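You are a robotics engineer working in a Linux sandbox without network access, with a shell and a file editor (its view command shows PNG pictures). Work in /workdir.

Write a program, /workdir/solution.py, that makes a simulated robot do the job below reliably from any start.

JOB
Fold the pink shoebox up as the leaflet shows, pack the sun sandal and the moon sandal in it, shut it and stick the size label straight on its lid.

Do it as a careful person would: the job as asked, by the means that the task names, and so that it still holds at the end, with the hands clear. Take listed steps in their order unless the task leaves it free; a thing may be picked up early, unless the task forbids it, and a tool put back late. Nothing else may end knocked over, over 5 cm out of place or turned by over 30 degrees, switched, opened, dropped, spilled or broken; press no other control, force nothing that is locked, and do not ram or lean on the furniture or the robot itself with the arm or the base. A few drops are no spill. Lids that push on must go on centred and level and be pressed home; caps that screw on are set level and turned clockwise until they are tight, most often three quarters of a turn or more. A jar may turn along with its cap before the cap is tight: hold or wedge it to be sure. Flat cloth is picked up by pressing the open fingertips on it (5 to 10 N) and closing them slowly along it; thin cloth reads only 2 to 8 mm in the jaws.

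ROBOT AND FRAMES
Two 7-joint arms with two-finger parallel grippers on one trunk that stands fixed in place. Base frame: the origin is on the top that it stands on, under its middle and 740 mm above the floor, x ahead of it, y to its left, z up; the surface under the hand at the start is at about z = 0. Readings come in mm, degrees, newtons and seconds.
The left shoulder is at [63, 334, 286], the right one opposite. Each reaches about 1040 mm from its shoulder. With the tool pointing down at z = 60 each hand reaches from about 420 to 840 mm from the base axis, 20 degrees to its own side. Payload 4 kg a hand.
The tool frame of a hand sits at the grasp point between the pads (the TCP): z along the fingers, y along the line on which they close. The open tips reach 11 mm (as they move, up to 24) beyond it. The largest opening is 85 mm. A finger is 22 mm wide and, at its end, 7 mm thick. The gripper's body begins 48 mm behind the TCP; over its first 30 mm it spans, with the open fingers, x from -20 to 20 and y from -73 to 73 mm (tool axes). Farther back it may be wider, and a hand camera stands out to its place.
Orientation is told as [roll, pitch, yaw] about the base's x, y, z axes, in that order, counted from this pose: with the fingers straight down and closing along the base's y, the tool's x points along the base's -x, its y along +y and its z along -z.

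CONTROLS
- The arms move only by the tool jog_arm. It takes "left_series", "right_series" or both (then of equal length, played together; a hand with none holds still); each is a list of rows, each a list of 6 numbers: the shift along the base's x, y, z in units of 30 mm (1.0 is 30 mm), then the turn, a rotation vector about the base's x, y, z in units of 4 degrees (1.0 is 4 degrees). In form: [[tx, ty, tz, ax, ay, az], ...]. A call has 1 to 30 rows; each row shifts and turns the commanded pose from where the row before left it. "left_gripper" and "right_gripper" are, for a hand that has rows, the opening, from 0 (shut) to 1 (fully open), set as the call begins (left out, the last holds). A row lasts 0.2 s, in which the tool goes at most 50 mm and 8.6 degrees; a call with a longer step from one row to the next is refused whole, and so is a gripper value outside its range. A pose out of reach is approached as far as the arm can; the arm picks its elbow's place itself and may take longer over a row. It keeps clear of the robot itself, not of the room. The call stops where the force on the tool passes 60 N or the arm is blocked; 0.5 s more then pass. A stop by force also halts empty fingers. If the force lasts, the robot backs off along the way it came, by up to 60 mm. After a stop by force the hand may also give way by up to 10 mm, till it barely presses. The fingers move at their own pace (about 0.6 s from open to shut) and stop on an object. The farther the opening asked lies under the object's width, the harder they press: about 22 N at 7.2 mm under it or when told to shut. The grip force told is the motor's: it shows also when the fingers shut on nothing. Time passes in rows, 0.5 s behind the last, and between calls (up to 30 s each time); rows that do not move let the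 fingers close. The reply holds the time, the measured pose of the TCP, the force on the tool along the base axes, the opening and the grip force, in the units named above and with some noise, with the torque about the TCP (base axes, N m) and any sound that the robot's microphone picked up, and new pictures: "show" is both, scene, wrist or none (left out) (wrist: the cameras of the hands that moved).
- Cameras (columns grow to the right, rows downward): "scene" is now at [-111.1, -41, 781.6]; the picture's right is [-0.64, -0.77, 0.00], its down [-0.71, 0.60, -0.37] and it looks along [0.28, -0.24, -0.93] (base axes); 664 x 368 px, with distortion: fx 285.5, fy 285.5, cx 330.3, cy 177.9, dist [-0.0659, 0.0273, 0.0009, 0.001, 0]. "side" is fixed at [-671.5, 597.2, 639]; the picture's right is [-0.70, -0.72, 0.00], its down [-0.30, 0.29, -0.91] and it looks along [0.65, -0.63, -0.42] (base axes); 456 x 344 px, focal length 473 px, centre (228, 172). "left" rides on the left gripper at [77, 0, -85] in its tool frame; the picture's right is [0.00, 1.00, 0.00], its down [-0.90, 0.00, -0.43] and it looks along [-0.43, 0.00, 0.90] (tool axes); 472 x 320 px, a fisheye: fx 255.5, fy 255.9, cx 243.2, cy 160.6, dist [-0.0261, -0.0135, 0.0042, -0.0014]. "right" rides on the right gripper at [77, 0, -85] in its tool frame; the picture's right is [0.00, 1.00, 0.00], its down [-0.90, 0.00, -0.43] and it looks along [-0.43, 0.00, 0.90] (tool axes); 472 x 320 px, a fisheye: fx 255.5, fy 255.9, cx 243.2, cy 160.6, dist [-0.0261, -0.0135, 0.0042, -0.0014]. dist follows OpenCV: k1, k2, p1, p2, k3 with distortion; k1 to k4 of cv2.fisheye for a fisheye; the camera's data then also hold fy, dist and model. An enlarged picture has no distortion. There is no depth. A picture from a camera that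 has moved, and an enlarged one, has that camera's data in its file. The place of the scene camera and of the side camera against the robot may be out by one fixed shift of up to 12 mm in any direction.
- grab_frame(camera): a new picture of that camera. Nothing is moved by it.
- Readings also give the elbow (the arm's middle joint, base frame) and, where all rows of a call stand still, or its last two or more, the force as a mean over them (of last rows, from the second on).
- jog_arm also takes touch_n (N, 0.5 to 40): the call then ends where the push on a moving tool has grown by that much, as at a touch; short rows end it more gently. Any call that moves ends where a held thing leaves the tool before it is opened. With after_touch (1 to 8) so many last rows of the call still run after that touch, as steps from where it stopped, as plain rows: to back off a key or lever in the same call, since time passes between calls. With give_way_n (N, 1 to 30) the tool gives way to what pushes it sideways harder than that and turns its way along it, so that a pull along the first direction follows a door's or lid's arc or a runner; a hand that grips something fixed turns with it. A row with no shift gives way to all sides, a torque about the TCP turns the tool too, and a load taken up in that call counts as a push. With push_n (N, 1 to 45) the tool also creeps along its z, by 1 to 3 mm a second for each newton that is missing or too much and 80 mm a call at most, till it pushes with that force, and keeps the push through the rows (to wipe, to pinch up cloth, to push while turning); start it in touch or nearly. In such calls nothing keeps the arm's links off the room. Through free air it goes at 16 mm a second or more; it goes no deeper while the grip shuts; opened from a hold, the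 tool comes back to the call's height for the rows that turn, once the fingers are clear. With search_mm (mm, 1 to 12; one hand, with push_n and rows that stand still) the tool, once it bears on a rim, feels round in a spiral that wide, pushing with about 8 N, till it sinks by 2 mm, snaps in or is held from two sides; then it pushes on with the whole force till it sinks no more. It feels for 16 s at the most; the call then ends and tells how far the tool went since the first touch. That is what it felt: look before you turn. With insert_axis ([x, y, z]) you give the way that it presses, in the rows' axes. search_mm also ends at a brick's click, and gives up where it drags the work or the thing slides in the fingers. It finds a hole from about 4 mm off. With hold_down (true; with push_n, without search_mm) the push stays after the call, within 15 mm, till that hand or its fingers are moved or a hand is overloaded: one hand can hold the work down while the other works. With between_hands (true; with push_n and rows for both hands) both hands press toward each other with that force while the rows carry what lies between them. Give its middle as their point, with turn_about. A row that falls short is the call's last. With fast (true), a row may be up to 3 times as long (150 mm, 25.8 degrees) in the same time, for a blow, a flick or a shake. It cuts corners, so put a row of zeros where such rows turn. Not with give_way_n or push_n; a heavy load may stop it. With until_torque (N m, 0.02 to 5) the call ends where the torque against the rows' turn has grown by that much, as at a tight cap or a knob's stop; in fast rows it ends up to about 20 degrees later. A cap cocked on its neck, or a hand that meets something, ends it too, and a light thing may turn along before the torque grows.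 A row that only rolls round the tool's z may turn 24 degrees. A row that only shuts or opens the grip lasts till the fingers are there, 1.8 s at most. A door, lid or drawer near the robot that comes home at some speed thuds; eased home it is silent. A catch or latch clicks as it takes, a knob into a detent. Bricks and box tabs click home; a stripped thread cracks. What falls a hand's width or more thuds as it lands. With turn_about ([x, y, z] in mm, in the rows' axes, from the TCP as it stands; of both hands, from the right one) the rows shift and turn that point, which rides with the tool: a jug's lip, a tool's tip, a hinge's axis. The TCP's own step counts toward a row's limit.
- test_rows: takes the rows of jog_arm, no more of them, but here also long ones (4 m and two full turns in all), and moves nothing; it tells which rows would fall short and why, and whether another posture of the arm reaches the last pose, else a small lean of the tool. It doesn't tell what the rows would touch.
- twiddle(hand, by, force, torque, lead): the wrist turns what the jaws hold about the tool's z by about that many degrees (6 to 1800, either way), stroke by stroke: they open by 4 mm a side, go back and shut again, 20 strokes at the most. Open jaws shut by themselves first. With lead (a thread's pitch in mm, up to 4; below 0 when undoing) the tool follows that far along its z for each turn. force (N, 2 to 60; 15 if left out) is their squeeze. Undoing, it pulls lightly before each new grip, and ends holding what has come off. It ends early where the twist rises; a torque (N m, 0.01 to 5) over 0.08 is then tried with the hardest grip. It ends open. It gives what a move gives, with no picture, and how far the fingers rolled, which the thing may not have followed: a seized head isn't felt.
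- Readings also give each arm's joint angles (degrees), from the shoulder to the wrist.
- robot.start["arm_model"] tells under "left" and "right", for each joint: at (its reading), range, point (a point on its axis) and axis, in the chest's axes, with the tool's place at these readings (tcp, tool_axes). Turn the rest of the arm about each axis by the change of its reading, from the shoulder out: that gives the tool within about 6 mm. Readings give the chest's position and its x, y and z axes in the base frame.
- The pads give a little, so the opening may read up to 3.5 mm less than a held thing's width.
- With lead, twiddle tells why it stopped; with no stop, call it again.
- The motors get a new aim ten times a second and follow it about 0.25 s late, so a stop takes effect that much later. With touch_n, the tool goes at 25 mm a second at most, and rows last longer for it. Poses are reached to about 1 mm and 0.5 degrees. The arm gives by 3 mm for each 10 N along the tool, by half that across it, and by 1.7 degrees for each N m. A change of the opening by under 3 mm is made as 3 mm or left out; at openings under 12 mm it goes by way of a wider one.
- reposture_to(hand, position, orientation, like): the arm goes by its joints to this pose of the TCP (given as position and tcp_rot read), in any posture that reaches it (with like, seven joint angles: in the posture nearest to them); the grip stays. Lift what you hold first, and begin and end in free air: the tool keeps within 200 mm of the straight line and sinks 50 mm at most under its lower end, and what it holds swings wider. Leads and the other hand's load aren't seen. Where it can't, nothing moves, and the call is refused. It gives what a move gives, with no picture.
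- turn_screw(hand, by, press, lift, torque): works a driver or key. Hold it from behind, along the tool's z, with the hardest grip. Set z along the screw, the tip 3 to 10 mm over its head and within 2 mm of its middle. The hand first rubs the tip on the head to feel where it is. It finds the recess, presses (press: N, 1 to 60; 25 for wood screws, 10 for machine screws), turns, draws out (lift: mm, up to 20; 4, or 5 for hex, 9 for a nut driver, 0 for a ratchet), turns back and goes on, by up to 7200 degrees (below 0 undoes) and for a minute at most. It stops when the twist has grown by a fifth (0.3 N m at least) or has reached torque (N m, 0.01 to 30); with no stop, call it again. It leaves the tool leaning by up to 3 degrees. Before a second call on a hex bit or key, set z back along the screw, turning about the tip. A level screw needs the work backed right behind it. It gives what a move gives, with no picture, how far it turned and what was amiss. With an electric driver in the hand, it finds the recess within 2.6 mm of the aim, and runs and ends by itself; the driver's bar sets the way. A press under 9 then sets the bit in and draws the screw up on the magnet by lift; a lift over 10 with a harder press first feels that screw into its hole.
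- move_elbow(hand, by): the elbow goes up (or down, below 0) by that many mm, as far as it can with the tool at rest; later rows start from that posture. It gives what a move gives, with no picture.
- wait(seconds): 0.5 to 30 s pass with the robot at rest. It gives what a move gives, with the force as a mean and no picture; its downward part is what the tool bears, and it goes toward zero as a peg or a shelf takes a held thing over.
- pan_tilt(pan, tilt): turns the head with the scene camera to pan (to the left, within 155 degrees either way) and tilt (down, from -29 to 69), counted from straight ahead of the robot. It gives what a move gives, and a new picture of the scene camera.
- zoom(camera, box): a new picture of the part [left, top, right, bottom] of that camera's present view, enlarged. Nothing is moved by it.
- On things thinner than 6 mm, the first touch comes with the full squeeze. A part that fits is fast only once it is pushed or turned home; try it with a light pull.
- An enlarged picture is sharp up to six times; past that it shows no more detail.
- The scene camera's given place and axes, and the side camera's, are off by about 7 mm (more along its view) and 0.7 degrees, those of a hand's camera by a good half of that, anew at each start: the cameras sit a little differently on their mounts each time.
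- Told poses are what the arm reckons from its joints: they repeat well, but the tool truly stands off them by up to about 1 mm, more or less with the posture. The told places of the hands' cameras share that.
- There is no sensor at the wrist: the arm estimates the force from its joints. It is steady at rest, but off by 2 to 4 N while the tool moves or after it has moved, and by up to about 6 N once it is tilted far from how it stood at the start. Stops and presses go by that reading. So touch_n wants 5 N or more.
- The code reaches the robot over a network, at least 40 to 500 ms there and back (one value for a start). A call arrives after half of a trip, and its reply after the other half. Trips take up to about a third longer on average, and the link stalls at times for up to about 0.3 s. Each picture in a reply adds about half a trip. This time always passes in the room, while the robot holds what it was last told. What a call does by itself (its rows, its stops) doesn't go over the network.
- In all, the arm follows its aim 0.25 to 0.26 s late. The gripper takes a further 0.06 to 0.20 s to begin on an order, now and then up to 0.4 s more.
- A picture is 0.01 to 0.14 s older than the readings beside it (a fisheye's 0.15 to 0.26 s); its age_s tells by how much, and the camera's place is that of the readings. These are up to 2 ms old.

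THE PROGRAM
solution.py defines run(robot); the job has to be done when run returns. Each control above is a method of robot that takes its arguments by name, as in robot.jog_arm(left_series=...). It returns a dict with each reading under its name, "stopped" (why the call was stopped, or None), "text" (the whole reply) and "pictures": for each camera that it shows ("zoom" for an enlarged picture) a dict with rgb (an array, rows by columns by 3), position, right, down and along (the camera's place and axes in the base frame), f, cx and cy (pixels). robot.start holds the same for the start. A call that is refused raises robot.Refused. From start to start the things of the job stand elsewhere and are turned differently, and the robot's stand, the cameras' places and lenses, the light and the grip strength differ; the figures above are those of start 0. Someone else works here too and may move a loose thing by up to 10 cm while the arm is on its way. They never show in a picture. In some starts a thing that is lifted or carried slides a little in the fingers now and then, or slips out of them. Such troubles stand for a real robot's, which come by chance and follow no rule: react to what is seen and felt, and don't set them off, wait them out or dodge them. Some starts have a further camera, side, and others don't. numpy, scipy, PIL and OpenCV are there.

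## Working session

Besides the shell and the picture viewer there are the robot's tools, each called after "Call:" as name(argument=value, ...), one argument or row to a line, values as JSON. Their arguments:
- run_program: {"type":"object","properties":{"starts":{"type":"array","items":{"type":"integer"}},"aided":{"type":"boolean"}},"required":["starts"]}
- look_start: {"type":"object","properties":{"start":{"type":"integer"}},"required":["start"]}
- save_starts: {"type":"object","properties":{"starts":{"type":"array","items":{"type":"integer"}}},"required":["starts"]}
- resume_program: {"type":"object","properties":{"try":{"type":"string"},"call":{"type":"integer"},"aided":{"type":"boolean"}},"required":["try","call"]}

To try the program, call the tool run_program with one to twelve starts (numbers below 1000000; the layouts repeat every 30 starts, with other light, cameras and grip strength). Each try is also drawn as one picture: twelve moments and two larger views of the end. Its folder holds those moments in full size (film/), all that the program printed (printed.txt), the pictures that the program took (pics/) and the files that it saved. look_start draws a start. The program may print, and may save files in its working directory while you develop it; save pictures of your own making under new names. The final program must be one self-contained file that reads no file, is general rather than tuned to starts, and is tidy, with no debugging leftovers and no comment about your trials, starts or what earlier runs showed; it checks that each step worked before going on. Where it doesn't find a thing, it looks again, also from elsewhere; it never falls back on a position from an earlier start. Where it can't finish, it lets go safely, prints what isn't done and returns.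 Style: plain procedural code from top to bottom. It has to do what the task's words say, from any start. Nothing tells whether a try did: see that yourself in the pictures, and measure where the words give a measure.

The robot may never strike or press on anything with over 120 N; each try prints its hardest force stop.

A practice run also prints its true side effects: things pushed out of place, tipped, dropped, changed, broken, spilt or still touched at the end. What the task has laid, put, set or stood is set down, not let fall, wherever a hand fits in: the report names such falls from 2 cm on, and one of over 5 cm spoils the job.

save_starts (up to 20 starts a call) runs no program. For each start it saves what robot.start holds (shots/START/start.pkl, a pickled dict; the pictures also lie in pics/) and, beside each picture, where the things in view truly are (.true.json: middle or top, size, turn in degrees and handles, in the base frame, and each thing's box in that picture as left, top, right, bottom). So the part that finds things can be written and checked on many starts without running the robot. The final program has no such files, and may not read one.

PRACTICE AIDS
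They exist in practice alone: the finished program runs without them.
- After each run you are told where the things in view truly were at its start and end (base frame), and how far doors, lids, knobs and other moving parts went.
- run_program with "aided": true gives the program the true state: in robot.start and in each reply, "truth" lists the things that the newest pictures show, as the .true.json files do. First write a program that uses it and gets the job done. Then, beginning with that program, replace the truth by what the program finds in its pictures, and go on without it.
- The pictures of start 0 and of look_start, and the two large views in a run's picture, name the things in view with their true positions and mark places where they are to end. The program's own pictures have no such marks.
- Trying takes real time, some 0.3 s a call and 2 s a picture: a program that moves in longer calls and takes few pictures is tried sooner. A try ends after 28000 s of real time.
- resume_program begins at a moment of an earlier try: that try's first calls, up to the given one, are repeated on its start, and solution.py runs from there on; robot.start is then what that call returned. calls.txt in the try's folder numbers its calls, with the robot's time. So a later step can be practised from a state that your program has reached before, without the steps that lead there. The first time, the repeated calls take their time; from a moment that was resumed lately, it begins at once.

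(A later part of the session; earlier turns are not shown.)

```bash
cd /workdir && cat src/b_arm.py
```

```text
# ---------------------------------------------------------------- the arms

SIDE = {'left': 1, 'right': -1}
SHOULDER = {'left': vec(60, 330, 285.7), 'right': vec(60, -330, 285.7)}
UPPER_ARM, FOREARM, HAND = 420.8, 314.4, 309.5
JOINT_HIGH = vec(175, 126, 175, 145, 175, 117, 175)
JOINT_LOW = vec(-175, -126, -175, 12, -175, -117, -175)
DOWN = np.diag([-1.0, 1.0, -1.0])
HEAD = vec(-110, 0, 790)
MAST = [prism(ORIGIN, [(52 * cos(a), 52 * sin(a)) for a in range(0, 360, 45)], 0, 85),
        prism(ORIGIN, rectangle(-120, 75, -34, 34), 80, 115),
        prism((vec(-5, 0, 100), turn(Y, -12)), rectangle(-25, 25, -25, 25), 0, 720),
        prism(ORIGIN, rectangle(-260, -50, -105, 105), 730, 950)]
FINGER_BALLS, HAND_BALLS = 4, 20
BULK = [0, 6, 7, 10, 11, 13, 14, 15, 17, 19, 21, 23]
CLUTTER_TOP = 75.0


def tip_reach(opening):
    """How far the fingertips stand beyond the TCP."""
    return np.sqrt(57.5 ** 2 - (opening / 2 - 5.7) ** 2) - 33.0


def tool_axes(along, across):
    """Tool axes with the fingers pointing along one direction and closing across another."""
    z = unit(along)
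    y = unit(across - z * (across @ z))
    return np.c_[np.cross(y, z), y, z]


def tip_at(point, axes, opening=0.0, x=0.0, y=0.0):
    """The tool pose that puts a spot on the end of the fingers at a point."""
    return point - axes @ vec(x, y, tip_reach(opening)), axes


def hand_balls(opening):
    """Balls (x, y, z, radius) in the tool frame that cover the hand, the fingers first."""
    pairs = [(0, opening / 2 + 2, 10, 12), (0, opening / 2 + 8, -15, 15), (0, opening / 4 + 30, -42, 18),
             (0, 50, -66, 21), (0, 22, -88, 25), (58, 28, -155, 27)]
    singles = [(0, 0, -74, 22), (0, 0, -124, 41), (-42, 0, -103, 23), (82, 0, -101, 21),
               (0, 0, -170, 40), (0, 0, -215, 40), (0, 0, -260, 48), (0, 0, -HAND, 58)]
    return np.array([(x, s * y, z, r) for x, y, z, r in pairs for s in (1, -1)] + singles, float)


def about_z(a):
    c, s, o = np.cos(a), np.sin(a), np.zeros_like(a)
    return np.stack([c, -s, o, s, c, o, o, o, o + 1], -1).reshape(np.shape(a) + (3, 3))


def about_y(a):
    c, s, o = np.cos(a), np.sin(a), np.zeros_like(a)
    return np.stack([c, o, s, o, o + 1, o, -s, o, c], -1).reshape(np.shape(a) + (3, 3))


def forward(hand, joints):
    """Elbow, wrist, TCP, tool axes and joint axes for any number of postures."""
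    s, a = SIDE[hand], np.radians(joints)
    frames = [about_z(-s * a[..., 0])]
    for i in range(1, 7):
        frames.append(frames[-1] @ (about_y(a[..., i]) if i % 2 else about_z(s * a[..., i])))
    elbow = SHOULDER[hand] + UPPER_ARM * frames[1][..., 2]
    wrist = elbow + FOREARM * frames[3][..., 2]
    spindles = [f[..., 1] if i % 2 else (s if i else -s) * f[..., 2] for i, f in enumerate(frames)]
    return elbow, wrist, wrist + HAND * frames[6][..., 2], frames[6] * (-1, -1, 1), np.stack(spindles, -2)


def postures(hand, position, axes, twist, flip):
    """Joint angles for tool poses, given the upper arm's twist and the way the wrist bends."""
    s = SIDE[hand]
    w = position - HAND * axes[..., 2] - SHOULDER[hand]
    a4 = np.arccos(np.clip((np.sum(w * w, -1) - UPPER_ARM ** 2 - FOREARM ** 2)
                           / (2 * UPPER_ARM * FOREARM), -1, 1))
    a3 = np.full_like(a4, s * np.radians(twist))
    x, y = FOREARM * np.sin(a4) * np.cos(a3), FOREARM * np.sin(a4) * np.sin(a3)
    z = UPPER_ARM + FOREARM * np.cos(a4)
    a2 = np.arccos(np.clip(w[..., 2] / np.hypot(x, z), -1, 1)) - np.arctan2(x, z)
    a1 = np.arctan2(w[..., 1], w[..., 0]) - np.arctan2(y, x * np.cos(a2) + z * np.sin(a2))
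    rest = np.swapaxes(about_z(a1) @ about_y(a2) @ about_z(a3) @ about_y(a4), -1, -2) @ (axes * (-1, -1, 1))
    a5 = np.arctan2(flip * rest[..., 1, 2], flip * rest[..., 0, 2])
    a6 = flip * np.arccos(np.clip(rest[..., 2, 2], -1, 1))
    a7 = np.arctan2(flip * rest[..., 2, 1], -flip * rest[..., 2, 0])
    return wrap(np.degrees(np.stack([-s * a1, a2, s * a3, a4, s * a5, a6, s * a7], -1)))


def follow(hand, joints, position, axes):
    """The postures that small jogs to these poses lead to, and by how much they miss them."""
    for _ in range(2):
        elbow, wrist, tcp, now, spindles = forward(hand, joints)
        pivots = np.stack([np.broadcast_to(SHOULDER[hand], tcp.shape)] * 3 + [elbow] + [wrist] * 3, 1)
        jacobian = np.concatenate([np.cross(spindles, tcp[:, None] - pivots) / 300, spindles], 2)
        error = np.c_[(position - tcp) / 300, np.cross(now, axes, axis=1).sum(2) / 2]
        square = np.swapaxes(jacobian, 1, 2) @ jacobian + 1e-4 * np.eye(6)
        joints = joints + np.degrees(jacobian @ np.linalg.solve(square, error[..., None]))[..., 0]
    return joints, 300 * np.linalg.norm(error, axis=1)


def arm_balls(hand, joints, opening=85.0):
    """Centres and radii of balls that cover the hand, the arm and what the hand carries."""
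    elbow, wrist, tcp, axes, _ = forward(hand, joints)
    local = np.vstack([hand_balls(opening), WORLD['load'][hand]])
    riding = tcp[..., None, :] + local[:, :3] @ np.swapaxes(axes, -1, -2)
    links = [wrist + share * (elbow - wrist) for share in (0.25, 0.5, 0.75, 1)]
    links += [elbow + share * (SHOULDER[hand] - elbow) for share in (0.2, 0.4, 0.6, 0.8, 1)]
    links += [np.broadcast_to(SHOULDER[hand] - drop * Z, tcp.shape) for drop in (70, 130, 190, 250)]
    centres = np.concatenate([riding[..., :HAND_BALLS, :], np.stack(links, -2), riding[..., HAND_BALLS:, :]], -2)
    radii = np.r_[local[:HAND_BALLS, 3], 45, 46, 52, 68, 56, 50, 50, 56, 66, 54, 52, 52, 52, local[HAND_BALLS:, 3]]
    return centres, radii


def gap_between(a, b):
    """The least gap between each set of balls in a and all the balls in b."""
    ours, others = np.float32(a[0]).reshape(-1, 3), np.float32(b[0]).reshape(-1, 3)
    gaps = -2 * others @ ours.T + np.sum(ours ** 2, 1) + np.sum(others ** 2, 1)[:, None]
    gaps = np.sqrt(np.abs(gaps)) - np.resize(np.float32(b[1]), (len(others), 1))
    return (gaps.min(0).reshape(a[0].shape[:-1]) - a[1]).min(-1)


def free_space(points, mast=MAST):
    """How far points are from the mast, the room and the things on the table."""
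    points = np.float32(points)
    cells = np.clip(cell_of(points) + 0.5, 0, len(GRID) - 1).astype(int)
    room = np.hypot(WORLD['elbow room'][cells[..., 1], cells[..., 0]], np.maximum(points[..., 2] - CLUTTER_TOP, 0))
    for solid in mast + list(WORLD['solids'].values()):
        room = np.minimum(room, distance_to(solid, points))
    return room


def beside_post(hand, points):
    """How far points are from the post that an arm stands on."""
    off = points - SHOULDER[hand]
    return np.sqrt(off[..., 0] ** 2 + off[..., 1] ** 2 + np.maximum(off[..., 2], 0) ** 2) - 58


def off_card(balls, card, fingers_touch):
    """The room between each set of balls and some card, which may be passed more closely than hard things."""
    gaps = np.full(balls[0].shape[:-1], np.inf, np.float32)
    for solid in card:
        gaps = np.minimum(gaps, distance_to(solid, balls[0]))
    return (gaps - balls[1]).min(-1) + WORLD['leeway'] + 7 * fingers_touch


def clearance(hand, balls, card, fingers_touch):
    """The least room that each posture leaves."""
    centres, radii = np.float32(balls[0]), np.float32(balls[1])
    loose, far = np.r_[:HAND_BALLS + 7, HAND_BALLS + 13:len(radii)], np.r_[:HAND_BALLS, HAND_BALLS + 13:len(radii)]
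    room = np.minimum((beside_post(hand, centres[..., far, :]) - radii[far]).min(-1),
                      (beside_post(OTHER[hand], centres[..., loose, :]) - radii[loose]).min(-1) - 8)
    body = slice(FINGER_BALLS, HAND_BALLS + 4)
    room = np.minimum(room, (centres[..., body, 2] - radii[body]).min(-1) + 8)
    room = np.minimum(room, (free_space(centres[..., loose, :]) - radii[loose]).min(-1))
    if len(WORLD['load'][hand]):
        room = np.minimum(room, 10 - distance_to(WORLD['table'], centres[..., HAND_BALLS + 13:, :]).max(-1))
    near = np.r_[FINGER_BALLS if fingers_touch else 0:HAND_BALLS + 2, HAND_BALLS + 13:len(radii)]
    return np.minimum(room, off_card((centres[..., near, :], radii[near]), card, fingers_touch))


# ---------------------------------------------------------------- moving

def note(reply):
    if 'left_position' in reply:
        WORLD['reading'] = reply
    WORLD['clicks'] += any(line.startswith('heard') and 'click' in line for line in reply.get('text', '').split('\n'))
    return reply


def reading(hand, name):
    return np.array(WORLD['reading'][f'{hand}_{name}'], float)


def tool_pose(hand):
    axes = Rotation.from_euler('xyz', reading(hand, 'tcp_rot'), degrees=True).as_matrix() @ DOWN
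    return reading(hand, 'position'), axes


def pause(seconds):
    note(WORLD['robot'].wait(seconds=seconds))


def jog_rows(start, poses, step):
    rows = []
    for pose in poses:
        shift = pose[0] - start[0]
        twist = np.degrees(Rotation.from_matrix(pose[1] @ start[1].T).as_rotvec())
        count = int(max(np.linalg.norm(shift) / step, np.linalg.norm(twist) / 8)) + 1
        rows += [(np.r_[shift / 30, twist / 4] / count, blend(start, pose, (i + 1) / count)) for i in range(count)]
        start = pose
    return rows


def move(hand, poses, step=25.0, opening=None, **options):
    """Jog a hand through poses, by at most step mm a row. Returns why it stopped early, if it did."""
    rows = jog_rows(WORLD['aim'][hand], poses, step)
    grip = {} if opening is None else {f'{hand}_gripper': opening / 85}
    while rows:
        series = {f'{hand}_series': [row.tolist() for row, _ in rows[:30]]}
        stopped = note(WORLD['robot'].jog_arm(**series, **grip, **options))['stopped']
        grip = {}
        if stopped:
            WORLD['aim'][hand] = tool_pose(hand)
            if 'held thing' not in stopped or len(WORLD['load'][hand]):
                return stopped
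            done = int(np.argmin([np.linalg.norm(pose[0] - tool_pose(hand)[0]) for _, pose in rows[:30]]))
            rows = jog_rows(WORLD['aim'][hand], [pose for _, pose in rows[min(done + 1, len(rows) - 1):]], 45)
        else:
            WORLD['aim'][hand], rows = rows[:30][-1][1], rows[30:]
    if np.linalg.norm(WORLD['aim'][hand][0] - tool_pose(hand)[0]) > 20:
        WORLD['aim'][hand] = tool_pose(hand)
        return 'it fell short'
    return None


def set_opening(hand, opening):
    move(hand, [WORLD['aim'][hand]], opening=opening)


def joint_span(a, b):
    return np.abs((b - a) * (1.5, 1.5, 1, 1, 0.6, 0.8, 0.5)).max(-1)


def elbow_room(hand, joints, blocker):
    """How far the arm, as it is now, would be from everything in each of some postures."""
    balls = arm_balls(hand, joints, float(reading(hand, 'opening')))
    return np.minimum(clearance(hand, balls, box_solids(), False), gap_between(balls, blocker))


def free_legs(hand, starts, ends, blocker, margin):
    """Which straight joint-space legs keep the margin from everything."""
    starts, ends = np.broadcast_arrays(np.atleast_2d(starts), np.atleast_2d(ends))
    free = np.ones(len(starts), bool)
    for count in (7, int(joint_span(starts, ends).max() / 4) + 3):
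        if free.any():
            joints = starts[free, None] + np.linspace(0, 1, count)[1:, None] * (ends - starts)[free, None]
            free[free] = elbow_room(hand, joints, blocker).min(1) > margin
    return free


def route(hand, start, goal, other_joints, apart):
    """Postures that lead from start to goal past everything, or None."""
    if joint_span(start, goal) < 0.5:
        return []
    blocker = arm_balls(OTHER[hand], other_joints, float(reading(OTHER[hand], 'opening')))
    ends = arm_balls(hand, np.array([start, goal]), float(reading(hand, 'opening')))
    gaps = gap_between(ends, blocker)
    room = np.minimum(clearance(hand, ends, box_solids(), False), gaps)
    if room[1] < 0 or gaps[1] < apart:
        return None
    margin = min(25.0, room.min() - 3)
    if free_legs(hand, start, goal, blocker, margin)[0]:
        return [goal]
    random, trees = WORLD['random'], ([[start]], [[goal]])
    for spread in (12, 25, 40, 40, 55, 55):
        vias = start + random.uniform(0, 1, (500, 1)) * (goal - start) + random.normal(0, spread, (500, 7))
        vias = np.clip(vias - vec(0, spread / 2, 0, spread / 2, 0, 0, 0), JOINT_LOW + 8, JOINT_HIGH - 8)
        vias = vias[(vias[:, 1] > -40) & (np.abs(vias[:, 5]) > 12) & (elbow_room(hand, vias, blocker) > margin + 10)]
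        vias = vias[np.argsort(joint_span(start, vias) + joint_span(vias, goal))[:80]]
        out, back = (branches(hand, tree, vias, blocker, margin) for tree in trees)
        for i in sorted(set(out) & set(back), key=lambda i: (len(out[i] + back[i]), i))[:1]:
            return out[i][1:] + back[i][-2::-1]
    return None


def branches(hand, tree, vias, blocker, margin):
    """Grow a tree of paths to postures, from its root or else from its nearest end. Returns the new paths by posture."""
    nearest, paths = joint_span(vias[:, None], np.array([path[-1] for path in tree])).argmin(1), {}
    for origins in (nearest, 0 * nearest)[:1 + nearest.any()]:
        free = free_legs(hand, np.array([tree[i][-1] for i in origins]), vias, blocker, margin) if len(vias) else []
        paths.update({i: tree[origins[i]] + [vias[i]] for i in np.nonzero(free)[0]})
    tree += paths.values()
    return paths


def reposture(hand, start, goal):
    """Go along a straight joint-space leg, in pieces over which the tool keeps near a line. Returns whether it arrived."""
    track = forward(hand, start + np.linspace(0, 1, 11)[:, None] * (goal - start))[2]
    bulge = np.linalg.norm(track - np.linspace(track[0], track[-1], 11), axis=1).max()
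    if bulge < 110 and track[:, 2].min() > min(track[0, 2], track[-1, 2]) - 30:
        position, axes = forward(hand, goal)[2:4]
        orientation = Rotation.from_matrix(axes @ DOWN).as_euler('xyz', degrees=True)
        try:
            stopped = note(WORLD['robot'].reposture_to(hand=hand, position=position.tolist(),
                                                       orientation=orientation.tolist(), like=goal.tolist()))['stopped']
            WORLD['aim'][hand] = tool_pose(hand) if stopped else (position, axes)
            return not stopped
        except WORLD['robot'].Refused:
            if joint_span(start, goal) < 30:
                return False
    return reposture(hand, start, (start + goal) / 2) and reposture(hand, (start + goal) / 2, goal)


def rests(hand):
    """Ways for a hand that has nothing to do: stay, or wait high up and out of the head's view."""
    now = reading(hand, 'joint angles')
    joints = np.array([now] + [(swing, lean, 0, bend, 0, min(110, 180 - lean - bend), np.clip(now[6], -150, 150))
                               for swing in range(-160, 161, 20) for lean, bend in ((5, 90), (20, 70), (-15, 95))])
    centres, radii = arm_balls(hand, joints)
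    room = clearance(hand, (centres, radii), box_solids(), False)
    costs = 0.15 * joint_span(now, joints) + np.maximum(0, 60 - room)
    costs[0] = 0
    if 'box' in WORLD:
        sight = np.linspace(HEAD, WORLD['box'][0], 10), np.linspace(0, 200, 10)
        costs += 0.5 * np.maximum(0, -gap_between((centres[:, :HAND_BALLS + 7], radii[:HAND_BALLS + 7]), sight))
    return [{'hand': hand, 'joints': joints[i], 'balls': (centres[i:i + 1], radii), 'cost': costs[i]}
            for i in np.argsort(costs) if i == 0 or room[i] > 25]


def itinerary(goals):
    """Legs that bring both arms to their goal postures, one arm at a time, or None."""
    orders = [[(hand, goals[hand]), (OTHER[hand], goals[OTHER[hand]])] for hand in HANDS]
    for hand in HANDS:
        busy = arm_balls(OTHER[hand], np.linspace(reading(OTHER[hand], 'joint angles'), goals[OTHER[hand]], 6))
        aside = [rest['joints'] for rest in rests(hand) if gap_between(rest['balls'], busy).min() > 70]
        orders += [[(hand, joints), (OTHER[hand], goals[OTHER[hand]]), (hand, goals[hand])] for joints in aside[:1]]
    for order in orders:
        now, legs = {hand: reading(hand, 'joint angles') for hand in HANDS}, []
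        for hand, goal in order:
            settled = joint_span(now[OTHER[hand]], goals[OTHER[hand]]) < 0.5
            stops = route(hand, now[hand], goal, now[OTHER[hand]], 0 if settled else 45)
            if stops is None:
                break
            legs += [(hand, a, b) for a, b in zip([now[hand]] + stops, stops)]
            now[hand] = goal
        else:
            return legs
    return None


def way(poses, opening=0.0, cost=0.0, hands=HANDS, touch=True, **details):
    """One manner of doing a stroke: the tool poses from its start in free air to its end."""
    return {'poses': poses, 'opening': opening, 'cost': cost, 'hands': hands, 'touch': touch, **details}


def evenly(poses, count):
    """Positions and axes at even steps along a list of poses."""
    positions = np.array([pose[0] for pose in poses + poses[-1:]])
    turns = Rotation.from_matrix(np.array([pose[1] for pose in poses + poses[-1:]]))
    twists = (turns[1:] * turns[:-1].inv()).as_rotvec()
    lengths = np.linalg.norm(np.diff(positions, axis=0), axis=1) + 200 * np.linalg.norm(twists, axis=1) + 1e-6
    marks = np.interp(np.linspace(0, lengths.sum(), count), np.r_[0, np.cumsum(lengths)], np.arange(len(positions)))
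    index = np.minimum(marks.astype(int), len(poses) - 1)
    share = (marks - index)[:, None]
    return (positions[index] + share * (positions[index + 1] - positions[index]),
            (Rotation.from_rotvec(share * twists[index]) * turns[index]).as_matrix())


def options(hand, ways, frame, card, from_here=False):
    """The ways that this hand can go through, each with a posture to start in, the best first."""
    ways = [w for w in ways if w['hands'] == (hand,) or hand in w['hands'] and not len(WORLD['load'][hand])]
    if not ways:
        return []
    count = int(np.clip(max(len(jog_rows(w['poses'][0], w['poses'], 30)) for w in ways[:3]), 3, 70))
    tracks = [evenly([compose(frame, pose) for pose in w['poses']], count) for w in ways]
    positions, axes = np.array([t[0] for t in tracks]), np.array([t[1] for t in tracks])
    now = reading(hand, 'joint angles')
    seeds = [np.tile(now, (len(ways), 1))] if from_here else [
        postures(hand, positions[:, 0], axes[:, 0], twist, flip)
        for twist in (0, 30, -30, 65, -65) for flip in (1, -1)]
    index, joints = np.tile(np.arange(len(ways)), len(seeds)), np.concatenate(seeds)[:, None]
    for i in range(count):
        reached, miss = follow(hand, joints[:, -1], positions[index, i], axes[index, i])
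        good = ((miss < 10) & (np.abs(reached - joints[:, -1]).max(1) < 35)
                & np.all((reached > JOINT_LOW + 2) & (reached < JOINT_HIGH - 2), 1))
        index, joints = index[good], np.concatenate([joints, reached[:, None]], 1)[good]
        if not len(index):
            return []
    joints = joints[:, 1:]
    centres, radii = arm_balls(hand, joints, ways[0]['opening'])
    room = clearance(hand, (centres, radii), card, ways[0]['touch']).min(1)
    slack = np.minimum(joints - JOINT_LOW, JOINT_HIGH - joints).min(1)
    costs = (np.array([w['cost'] for w in ways])[index] + np.maximum(0, 35 - room)
             + np.maximum(0, vec(15, 15, 15, 6, 25, 12, 25) - slack).sum(1) + 0.1 * np.abs(joints[:, 0, 2])
             + np.maximum(0, 20 - np.abs(joints[..., 5]).min(1)) + 0.06 * joint_span(now, joints[:, 0]))
    return [{**ways[index[i]], 'hand': hand, 'joints': joints[i, 0], 'last': joints[i, -1], 'room': room[i],
             'balls': (centres[i], radii), 'cost': costs[i]} for i in np.argsort(costs) if room[i] > 8]


def pairings(ways, helps=None, frame=ORIGIN, card=None, help_card=None):
    """Pairs of a way for one hand and a way for the other that keep clear of each other, the best first."""
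    card = box_solids() if card is None else card
    found = []
    for hand in HANDS:
        works = options(hand, ways, frame, card)[:60]
        if not works:
            continue
        helpers = rests(OTHER[hand]) if helps is None else options(
            OTHER[hand], helps, frame, card if help_card is None else help_card)[:250]
        if not helpers:
            continue
        middles = np.array([h['balls'][0][len(h['balls'][0]) // 2, BULK] for h in helpers]), helpers[0]['balls'][1][BULK]
        for work in works:
            if len(found) > 5 and work['cost'] + helpers[0]['cost'] > sorted(f[0] for f in found)[5]:
                break
            rough = gap_between(middles, (work['balls'][0][::3, BULK], work['balls'][1][BULK]))
            ranks = np.array([h['cost'] for h in helpers]) + np.maximum(0, 45 - rough)
            for i in [i for i in np.argsort(ranks) if rough[i] > 12][:4]:
                gap = gap_between(helpers[i]['balls'], work['balls']).min()
                if gap > 12:
                    found.append((work['cost'] + helpers[i]['cost'] + max(0, 45 - gap), work, helpers[i]))
                    break
    return sorted(found, key=lambda pairing: pairing[0])


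def get_ready(found):
    """Bring both hands to the start of the best pairing that can be reached. Returns its two ways."""
    for _, work, helper in found[:1] + found[:6]:
        legs = itinerary({w['hand']: w['joints'] for w in (work, helper)})
        if legs is not None and all(reposture(*part) for part in legs):
            return work, helper
    raise RuntimeError('the hands find no way to the work')
```

```bash
cd /workdir && cat src/d_fold.py
```

```text
# ---------------------------------------------------------------- strokes on the box

def leg(poses, step=25.0, opening=None, rest=0.0, bear=None, then=None, limit=None):
    """A part of a stroke: poses to go through, mm a row, the opening set at its start, seconds held at its end."""
    return {'poses': poses, 'step': step, 'opening': opening, 'rest': rest, 'bear': bear, 'then': then, 'limit': limit}


def stroke(acts, cost=0.0, **details):
    """A way made of acts, each a list of legs; the two hands take turns, act by act."""
    legs = [part for act in acts for part in act]
    poses = [pose for part in legs for pose in part['poses']]
    return way(poses, max(part['opening'] or 0 for part in legs), cost, acts=acts, **details)


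def sprung(angle):
    """The angle that a crease springs back to after it has been held at this one."""
    return angle * (0.4 + 0.00145 * abs(angle))


def standing_on(point, axes):
    """The pose in which the shut fingertips just touch a level surface at a point."""
    return tip_at(point + Z * (np.abs(axes[2, :2]) @ (11, 6.5)), axes)


def hold_ways(spots, push=None, tilts=(0, 15, -15, 28, -28, 40, -40)):
    """Ways to press the card down at one of the spots; the fingers are stiffest against a push along their x."""
    ways, stances = [], [*itertools.product(range(0, 360, 30), tilts, [0]),
                         *itertools.product(range(0, 360, 90), tilts[:3], (15, -15, 28, -28))]
    for (rank, spot), (spin, tilt, lean) in itertools.product(enumerate(spots), stances):
        axes = turn(Z, spin) @ turn(Y, tilt) @ turn(X, lean) @ DOWN
        pose = standing_on(vec(*spot, CARD)[:3], axes)
        askew = 0 if push is None else abs(axes[:, 1] @ push)
        acts = [[leg([backed(pose, 90), shifted(pose, 3 * Z)], opening=0, then=hold_down)],
                [leg([], then=partial(let_up, by=35)), leg([shifted(pose, 28 * Z), backed(shifted(pose, 28 * Z), 75)])]]
        ways.append(stroke(acts, 3 * rank + abs(tilt) / 8 + abs(lean) / 3 + 12 * askew, touch=len(spot) > 2, tag=(spot, spin, tilt, lean)))
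    return ways


def press_down(hand, force, **options):
    for _ in range(4):
        still = {f'{hand}_series': [[0] * 6] * 8}
        if not note(WORLD['robot'].jog_arm(**still, push_n=force, insert_axis=[0, 0, -1], **options))['stopped']:
            break
    WORLD['aim'][hand] = tool_pose(hand)


def let_up(hand, by):
    """Rise after a press, by more than the arm has given under it."""
    move(hand, [shifted(WORLD['aim'][hand], by * Z)], 10)
    WORLD['aim'][hand] = tool_pose(hand)


def press_once(hand, force, opening=None):
    press_down(hand, force)
    if opening:
        set_opening(hand, opening)
    let_up(hand, 12 + 0.7 * force)


def set_tabs(out, hand):
    """Press on the wall's top with the palm, each time a little elsewhere, until the tabs click into their slots."""
    clicks, pose = WORLD['clicks'], WORLD['aim'][hand]
    for outward in (1.5, 3, 0, 4.5):
        move(hand, [shifted(pose, WORLD['box'][1] @ out * outward)], 8)
        set_opening(hand, 7.5)
        pause(0.5)
        press_once(hand, 42, 13)
        if WORLD['clicks'] > clicks:
            break


def hold_down(hand):
    press_down(hand, 18, hold_down=True)


def jammed(hand):
    """Whether the pinched card has refused to go along with the hand."""
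    return np.linalg.norm(tool_pose(hand)[0] - WORLD['aim'][hand][0]) > 5 or reading(hand, 'opening') > 4.5


def bear_on(hand, toward, idle):
    """Push on until the fingers bear firmly on the card's edge. Returns how much farther that took them."""
    extra = np.zeros(3)
    while np.linalg.norm(extra) < 9:
        lack = 11 - (idle - reading(hand, 'contact_force')) @ toward
        if lack < 1:
            break
        step = min(4.0, 0.7 * lack + 0.5) * toward
        move(hand, [shifted(WORLD['aim'][hand], step)], 5)
        extra += step
    return extra


def run_legs(hand, legs, frame):
    """Go through some legs that are given in a frame. Returns whether the hand got to their end."""
    extra = np.zeros(3)
    for part in legs:
        idle = reading(hand, 'contact_force')
        poses = [shifted(compose(frame, pose), extra * np.clip(2 - k / 4, 0, 1)) for k, pose in enumerate(part['poses'])]
        if move(hand, poses, part['step'], part['opening'], **({'touch_n': part['limit']} if part['limit'] else {})):
            return False
        extra = np.zeros(3) if part['bear'] is None else bear_on(hand, WORLD['box'][1] @ part['bear'], idle)
        if part['rest']:
            pause(part['rest'])
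        if part['then'] and part['then'](hand):
            return False
    return True


def draw_back(hand):
    """Let go of the card and take the hand off it."""
    WORLD['aim'][hand] = tool_pose(hand)
    set_opening(hand, max(25.0, float(reading(hand, 'opening'))))
    move(hand, [shifted(backed(tool_pose(hand), 80), 15 * Z)], 10)


def play(work, holder):
    """Let the two hands take turns at their acts; if one is stopped, both let go."""
    for held, worked in itertools.zip_longest(holder.get('acts', []), work['acts'], fillvalue=[]):
        if not (run_legs(holder['hand'], held, WORLD['box']) and run_legs(work['hand'], worked, WORLD['box'])):
            for w in (work, holder):
                if 'acts' in w:
                    draw_back(w['hand'])
            break
    WORLD['aim'] = {hand: tool_pose(hand) for hand in HANDS}


def perform(task, found):
    """Get ready, look again, do the task if the box is still as it was, and look at what came of it."""
    work, holder = get_ready(found)
    if look_at_box() > 15 or next_task() != task:
        return
    job = job_for(task)
    for w, ways in ((work, job['ways']), (holder, job['holds'])):
        if ways:
            w['acts'] = ways[w['number']]['acts']
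    play(work, holder)
    look_at_box(job['after'], 8)


def line_up(ways, helps=None):
    """Bring a laden hand to the start of one of some ways on the box, and anew if the box is then seen elsewhere."""
    for _ in range(3):
        helped = pairings(ways, helps, WORLD['box'], [])[:3] if helps else []
        work, _ = get_ready(helped + pairings(ways, None, WORLD['box'], []))
        if look_at_box() < 15:
            return work
    raise RuntimeError('the box does not stay in its place')


def job_for(task):
    return {**task[0](*task[1:]), 'task': task, 'folds': dict(WORLD['folds'])}


def job_of(ways, holds, after, touched=(), passing=()):
    """A piece of work: its ways, the ways to hold the box for it, and the card that each hand has to avoid.
    It is barred where the box keeps the hands from a thing that they need for it."""
    swept = box_solids() + [solid for folds in passing for solid in box_solids(folds, set(PANELS) - set(touched))]
    for number, w in [*enumerate(ways), *enumerate(holds or [])]:
        w['number'] = number
    return {'do': perform, 'ways': ways, 'holds': holds, 'after': after, 'card': box_solids(but=touched), 'swept': swept,
            'spread': box_points([{}, after, *passing]), 'barred': False}


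def pusher(push, spin, tilt=0.0, lean=0.0):
    """Axes for shut fingers that push along a level direction with their narrow side, tips ahead by tilt."""
    across = np.cross(Z, push)
    return turn(push, lean) @ tool_axes(sin(tilt) * push - cos(tilt) * Z, spin * across)


def edge_at(point, axes, push):
    """The pose that puts the lowest spot of the fingertips' leading edge at a point."""
    return tip_at(point + Z * 6.5 * abs(axes[2, 1]), axes, x=11 * np.sign(axes[:, 0] @ push))


def arc_point(hinge, out, radius, angle):
    return hinge + radius * (cos(angle) * out + sin(angle) * Z)


def pry_legs(hinge, out, axes, length, angle, seconds, overhang=0.0):
    """Bear on a flat flap's edge, take it up to an angle, hold it there and ease it back."""
    def at(points):
        return [edge_at(point, axes, -out) for point in points]

    start = hinge + (length + 12) * out
    arc = [arc_point(hinge, out, length - np.interp(a, (0, 30, 90), (6, 8, 16)), a) - Z for a in np.r_[0:angle:10, angle]]
    back = [arc_point(hinge, out, length - 14, a) for a in np.linspace(angle, sprung(angle) - 12, 4)[1:]]
    away = back[-1] + 22 * out
    return [leg(at([start + overhang * out + 85 * Z, start + overhang * out + 7 * Z, start + 7 * Z]), opening=0), leg(at([start - Z, arc[0]]), 5, bear=-out),
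            leg(at(arc[1:]), 6, rest=seconds), leg(at(back + [away, away + (85 - away[2]) * Z]), 15)]


def pry_ways(hinges, out, turns):
    ways = []
    for hinge, spin, lean in itertools.product(hinges, (1, -1), (0, 12, -12, 25, -25)):
        axes = pusher(-out, spin, lean=lean)
        legs = [part for ahead, *arc in turns for part in pry_legs(hinge + ahead * out, out, axes, *arc)]
        ways.append(stroke([legs], abs(lean), tag=(spin, lean)))
    return ways


def pinch_on(name, folds, spot, out, spin, lean=0.0):
    """The pose, in the box's frame, in which the fingertips pinch a panel at a spot of the flat blank."""
    axes = turn(Z, lean) @ tool_axes(-out, spin * Z)
    return compose(panel_poses({**WORLD['folds'], **folds})[name], tip_at(vec(*spot, CARD / 2), axes))


LID = ('lid', 'tuck', ('wing', 1), ('wing', -1))


def front_wall_job(angle=163):
    ways = pry_ways([vec(u, -WALL_V, 0) for u in (35, -35)], -Y, [(0, 67.6, angle, 8)])
    moving = ('front', ('front ear', 1), ('front ear', -1))
    return job_of(ways, hold_ways([(0, 35), (0, 20)], Y), {'front': sprung(angle) - 8, moving[1]: -28, moving[2]: -28}, moving, [{'front': angle}])


def tuck_lift_job(angle=142):
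    ways = pry_ways([vec(0, TUCK_V, 0)], Y, [(0, TUCK_END - TUCK_V, angle, 2)])
    return job_of(ways, hold_ways([(0, 150), (0, 170)], Y), {'tuck': sprung(angle)}, ['tuck'], [{'tuck': angle}])


def back_wall_job(angle=143):
    """Lead the lid by its tuck flap: start the wall's crease, bend the lid back into a tent, and push the wall over."""
    ways, start, spot = [], WORLD['folds']['tuck'], (0, TUCK_V + 14)
    for spin, lean, low, high in itertools.product((1, -1), (0, 15, -15, 30, -30), (48, 58), (85, 73)):
        def at(path):
            return [pinch_on('tuck', {'back': back, 'lid': slope - back, 'tuck': stand - slope}, spot, Y, spin, lean)
                    for back, slope, stand in path]

        grip = [pinch_on('tuck', {}, spot, Y, spin, lean)]
        lowered = [(max(a, 15), a, low + 0.7 * max(0, a - 30)) for a in (65, 50, 38, 26, 15, 6, -3)]
        end = at([(120, 45, high), (sprung(angle) - 10, 32, 85)])
        legs = [leg([backed(grip[0], 90)] + grip, opening=34), leg(grip, opening=0),
                leg(at([(a, a, start + (88 - start) * a / 82) for a in (20, 32, 44, 56, 69, 82)]), 15, rest=3),
                leg(at(lowered + [(30, -11, low), (48, -19, low)]), 12, then=jammed),
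                leg(at([(65, -10, 70), (90, 15, 80), (120, 40, high), (angle, 52, high)]), 10, rest=5),
                leg(end, 12), leg(end[-1:], opening=45), leg([backed(end[-1], 85)])]
        ways.append(stroke([legs], (abs(lean) + low - 48 + 85 - high) / 2, tag=(spin, lean, low, high)))
    moving = LID + ('back', ('back ear', 1), ('back ear', -1))
    after = {'back': sprung(angle) - 19, 'lid': -50, 'tuck': 42}
    return job_of(ways, hold_ways([(0, -15), (0, -21), (0, -10)], Y, (0, 8, -8, 15, -15)), after, moving, [{'back': angle, 'lid': 52 - angle, 'tuck': 30}])


def ear_job(wall, side, angle=148):
    name, end = (wall + ' ear', side), 1 if wall == 'back' else -1
    ways, start = [], WORLD['folds'][name]
    for spin, lean in itertools.product((1, -1), (0, 15, -15, 30, -30)):
        def at(angles):
            return [pinch_on(name, {name: a, wall: 88}, (side * 120, end * 104), end * Y, spin, lean) for a in angles]

        grip = shifted(*at([start]), 56 * end * (cos(WORLD['folds'][wall]) - cos(88)) * Y)
        back = at(np.linspace(angle, sprung(angle), 4)[1:])
        legs = [leg([backed(grip, 60), grip], opening=30), leg([grip], opening=0),
                leg(at(np.r_[start:angle:15, angle]), 12, rest=3), leg(back, 12),
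                leg(back[-1:], opening=30), leg([backed(back[-1], 60)])]
        ways.append(stroke([legs], abs(lean) / 2, tag=(spin, lean)))
    return job_of(ways, hold_ways([(-side * 45, 0), (-side * 125, 0)]), {name: sprung(angle)}, [name], [{name: angle}])


def side_of(side):
    return [(name, side) for name in ('outer', 'rim', 'inner')]


def squared_by(side):
    """The folds that a finished side holds at a right angle."""
    return side_of(side) + ['front', 'back', ('front ear', side), ('back ear', side)]


def side_crease_job(side):
    """Start the creases of a side: first the two at the wall's top, then the one at its foot."""
    roll = INNER_U - SIDE_U
    ways = pry_ways([vec(side * SIDE_U, 0, 0)], side * X, [(roll, INNER_END - SIDE_U - roll, 130, 1.5), (0, roll + 1, 86, 2, 45)])
    return job_of(ways, hold_ways([(-side * 38, 0), (-side * 22, 0)], X), dict(zip(side_of(side), (45, 0, 58))), side_of(side),
                  [dict(zip(side_of(side), (90, 0, 58)))])


def ear_holds(side):
    """Ways to hold the box by a back ear so that the back wall stands upright."""
    name, ways = ('back ear', side), []
    for spin, lean in itertools.product((1, -1), (0, 15, -15, 30, -30)):
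        grip, held = (pinch_on(name, folds, (side * 116, 100), Y, spin, lean) for folds in ({}, {'back': 91}))
        ways.append(stroke([[leg([backed(grip, 60), grip], opening=30), leg([grip], opening=0), leg([held], 8)],
                            [leg([held], opening=30), leg([backed(held, 60)])]], abs(lean) / 3, tag=(spin, lean)))
    return ways


def side_roll_job(side):
    """One finger stands the outer wall up while the other turns the inner wall down; the palm sets the tabs."""
    ways, out, start = [], side * X, WORLD['folds']['outer', side]
    for spin, lean, slant, end in itertools.product((1, -1), (0, 12, -12, 24, -24), (42, 36), (1, -1)):
        def at(point, tilt, lean, opening, below=0):
            """The outer finger's pad lies on a point and reaches so far beyond it."""
            axes = tool_axes(-sin(tilt) * out - cos(tilt) * Z, spin * out)
            return tip_at(point + below * axes[:, 2], axes @ turn(Y, spin * side * lean), opening, y=spin * opening / 2)

        def astride(height, opening):
            return at(hinge + (1 if opening > 8 else 1.4) * out + height * Z, 0, 30 * end, opening)

        hinge = vec(side * SIDE_U, 22 * end, 0)
        arc = [at(arc_point(hinge + gap * out, out, 73.5, a), slant, lean, 30, 10)
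               for a, gap in zip(np.linspace(start, 90, 5), (13, 10, 8, 7, 7))]
        upright = [at(hinge + out + height * Z, tilt, lean + (30 * end - lean) * (1 - tilt / slant), 30)
                   for tilt, height in ((30, 64), (20, 62), (10, 60), (0, 58))]
        legs = [leg([backed(arc[0], 70), arc[0]], 12, opening=30), leg(arc + upright + [astride(34, 30)], 8, limit=35),
                leg([astride(30, 13), astride(22, 13), astride(19, 7.5)], 10, opening=13, then=partial(set_tabs, out)),
                leg([astride(110, 7.5)], 12, opening=30)]
        ways.append(stroke([legs], abs(lean) / 2 + 42 - slant, tag=(spin, lean, slant, end)))
    holds = ear_holds(-side) if WORLD['folds']['outer', -side] < 80 else hold_ways([(-side * 86, 0, 69.7)], X)
    return job_of(ways, holds, dict.fromkeys(squared_by(side), 90), side_of(side), [dict(zip(side_of(side), (90, 0, 90)))])


def tuck_holds(side):
    """Ways to hold the lid, and the box with it, by the tuck flap."""
    ways = []
    for u, spin, lean, bend in itertools.product((45, 15), (1, -1), (0, 15, -15, 30, -30, 45, -45), (0, 15, -15)):
        grip = pinch_on('tuck', {}, (side * u, TUCK_END - 25), Y, spin, lean)
        grip = compose(swung(place(grip, Z * tip_reach(0)), X, bend), grip)
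        ways.append(stroke([[leg([backed(grip, 70), grip], opening=45), leg([grip], opening=0)],
                            [leg([grip], opening=45), leg([backed(grip, 70)])]],
                           abs(lean) / 4 + abs(bend) + (45 - u) / 10, tag=(u, spin, lean, bend)))
    return ways


def wing_job(side, angle=162):
    """Hook a finger under a wing and take it over, while the other hand holds the lid."""
    name, out, ways = ('wing', side), side * X, []
    lid, start = panel_poses(WORLD['folds'])['lid'], WORLD['folds']['wing', side]
    hinge = vec(side * WING_U, 200, CARD / 2)
    for spin, lean, tilt in itertools.product((1, -1), (30, 15, 45, 0), (38, 30)):
        def at(path):
            poses = []
            for radius, a in path:
                axes = pusher(-out, spin, np.interp(a, (60, 160), (tilt, 15))) @ turn(X, -spin * side * lean)
                poses.append(compose(lid, tip_at(arc_point(hinge, out, radius, a), axes, x=11 * np.sign(axes[:, 0] @ -out))))
            return poses

        under = at([(75, start - 20), (51, start - 24)])
        back = at([(48, a) for a in np.linspace(angle, sprung(angle) - 20, 5)[1:]])
        legs = [leg([backed(under[0], 70)] + under, opening=0),
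                leg(at([(48, a) for a in np.r_[start - 10:angle:15, angle]]), 8, rest=5),
                leg(back + [backed(back[-1], 60)], 15)]
        ways.append(stroke([legs], abs(lean - 25) / 3 + 38 - tilt, tag=(spin, lean, tilt)))
    return job_of(ways, tuck_holds(-side), {name: sprung(angle) - 6}, [name], [{name: 90}, {name: angle}])


def touching(point, normal, axes, leading):
    """The pose in which shut fingertips rest on a surface, with their edge that faces one way over a point."""
    corners = np.array([(x, y, 0) for x in (11, -11) for y in (6.5, -6.5)]) @ axes.T
    edge = axes[:, :2] @ ((11, 6.5) * np.clip(4 * leading @ axes[:, :2], -1, 1))
    return tip_at(point - edge - normal * ((corners - edge) @ normal).min(), axes)


def on_back(name, spot, folds, axes, leading, off=0.0):
    """The pose in which the fingertips touch the outer face of a panel."""
    panel = panel_poses({**WORLD['folds'], **folds})[name]
    return touching(place(panel, (*spot, -off)), -panel[1][:, 2], axes, leading)


def raise_lid_job():
    """A finger behind the tuck flap brings the lid up and forward."""
    ways, lid, tuck = [], WORLD['folds']['lid'], WORLD['folds']['tuck']
    for spin, lean, tilt in itertools.product((1, -1), (0, 15, -15, 30, -30), (20, 35)):
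        def at(a, off=0.0):
            axes = pusher(-Y, spin, tilt - np.interp(a, (-50, 0), (0, 20)), lean)
            return on_back('tuck', (0, TUCK_V + 35), {'lid': a, 'tuck': tuck + min(20, (a - lid) / 2)}, axes, -Y, off)

        legs = [leg([backed(at(lid, 18), 60), at(lid, 18)], opening=0),
                leg([at(a) for a in np.linspace(lid, 56, 9)], 10, rest=3),
                leg([at(40), at(25), at(12, 8), backed(at(12, 8), 40)], 12)]
        ways.append(stroke([legs], abs(lean) / 2 + (tilt - 20) / 5, tag=(spin, lean, tilt)))
    return job_of(ways, None, {'lid': 20, 'tuck': tuck}, LID)


def back_stops():
    """Ways to set the open fingers behind the back wall, so that the box cannot slide away."""
    ways = []
    for spin, lean, tilt in itertools.product((1, -1), (0, 20, -20, 40, -40), (10, 25, 45)):
        axes = pusher(-Y, spin, tilt, lean)
        stop = tip_at(vec(0, WALL_V + 1, 54 - 25 * sin(abs(lean))), axes, 50, x=11 * np.sign(axes[:, 0] @ -Y))
        near = shifted(stop, 15 * Y)
        acts = [[leg([backed(near, 80), near], opening=50), leg([stop], 6)], [leg([near, backed(near, 80)])]]
        ways.append(stroke(acts, abs(lean) / 3 + tilt / 8, tag=(spin, lean, tilt)))
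    return ways


def tuck_in_job():
    """A finger on the tuck flap's back curls it under the lid and leads it in behind the front wall."""
    ways, lid, tuck = [], WORLD['folds']['lid'], WORLD['folds']['tuck']
    for spin, lean, tilt in itertools.product((1, -1), (0, 20, -20, 40, -40), (15, 30, 45)):
        def at(lid, tuck, off=0.0):
            edge = 1 if lid + tuck > 90 + tilt else -1
            return on_back('tuck', (0, TUCK_V + 33 - 11 * edge), {'lid': lid, 'tuck': tuck},
                           pusher(Y, spin, tilt, lean), edge * Y, off)

        ahead = min(lid + 24, 68)
        path = [(lid, tuck), (ahead, tuck + 10), (ahead, max(tuck + 12, 72)), (42, 98), (40, 122), (52, 122), (62, 118), (71, 107)]
        legs = [leg([backed(at(lid, tuck, 15), 70), at(lid, tuck, 15)], opening=0)] + [leg([at(*angles)], 6) for angles in path]
        legs += [leg([at(71, 107, 20), backed(at(71, 107, 20), 70)], 10)]
        ways.append(stroke([legs], abs(lean) / 3 + abs(tilt - 20) / 5, tag=(spin, lean, tilt)))
    return job_of(ways, back_stops(), {'lid': 68, 'tuck': 100}, LID)


def press_lid_job():
    ways = []
    for spin, tilt in itertools.product(range(0, 360, 45), (0, 15, -15, 30, -30)):
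        arc = [on_back('lid', (0, TUCK_V - 22), {'lid': a}, turn(Z, spin) @ turn(Y, tilt) @ DOWN, 0 * Y)
               for a in np.linspace(min(WORLD['folds']['lid'], 80) - 10, 88, 4)]
        legs = [leg([backed(arc[0], 40), arc[0]], opening=0), leg(arc, 5, then=partial(press_once, force=15)),
                leg([backed(arc[0], 40)], 15)]
        ways.append(stroke([legs], abs(tilt) / 2, tag=(spin, tilt)))
    return job_of(ways, None, {'lid': 90, 'tuck': 90}, LID)
```

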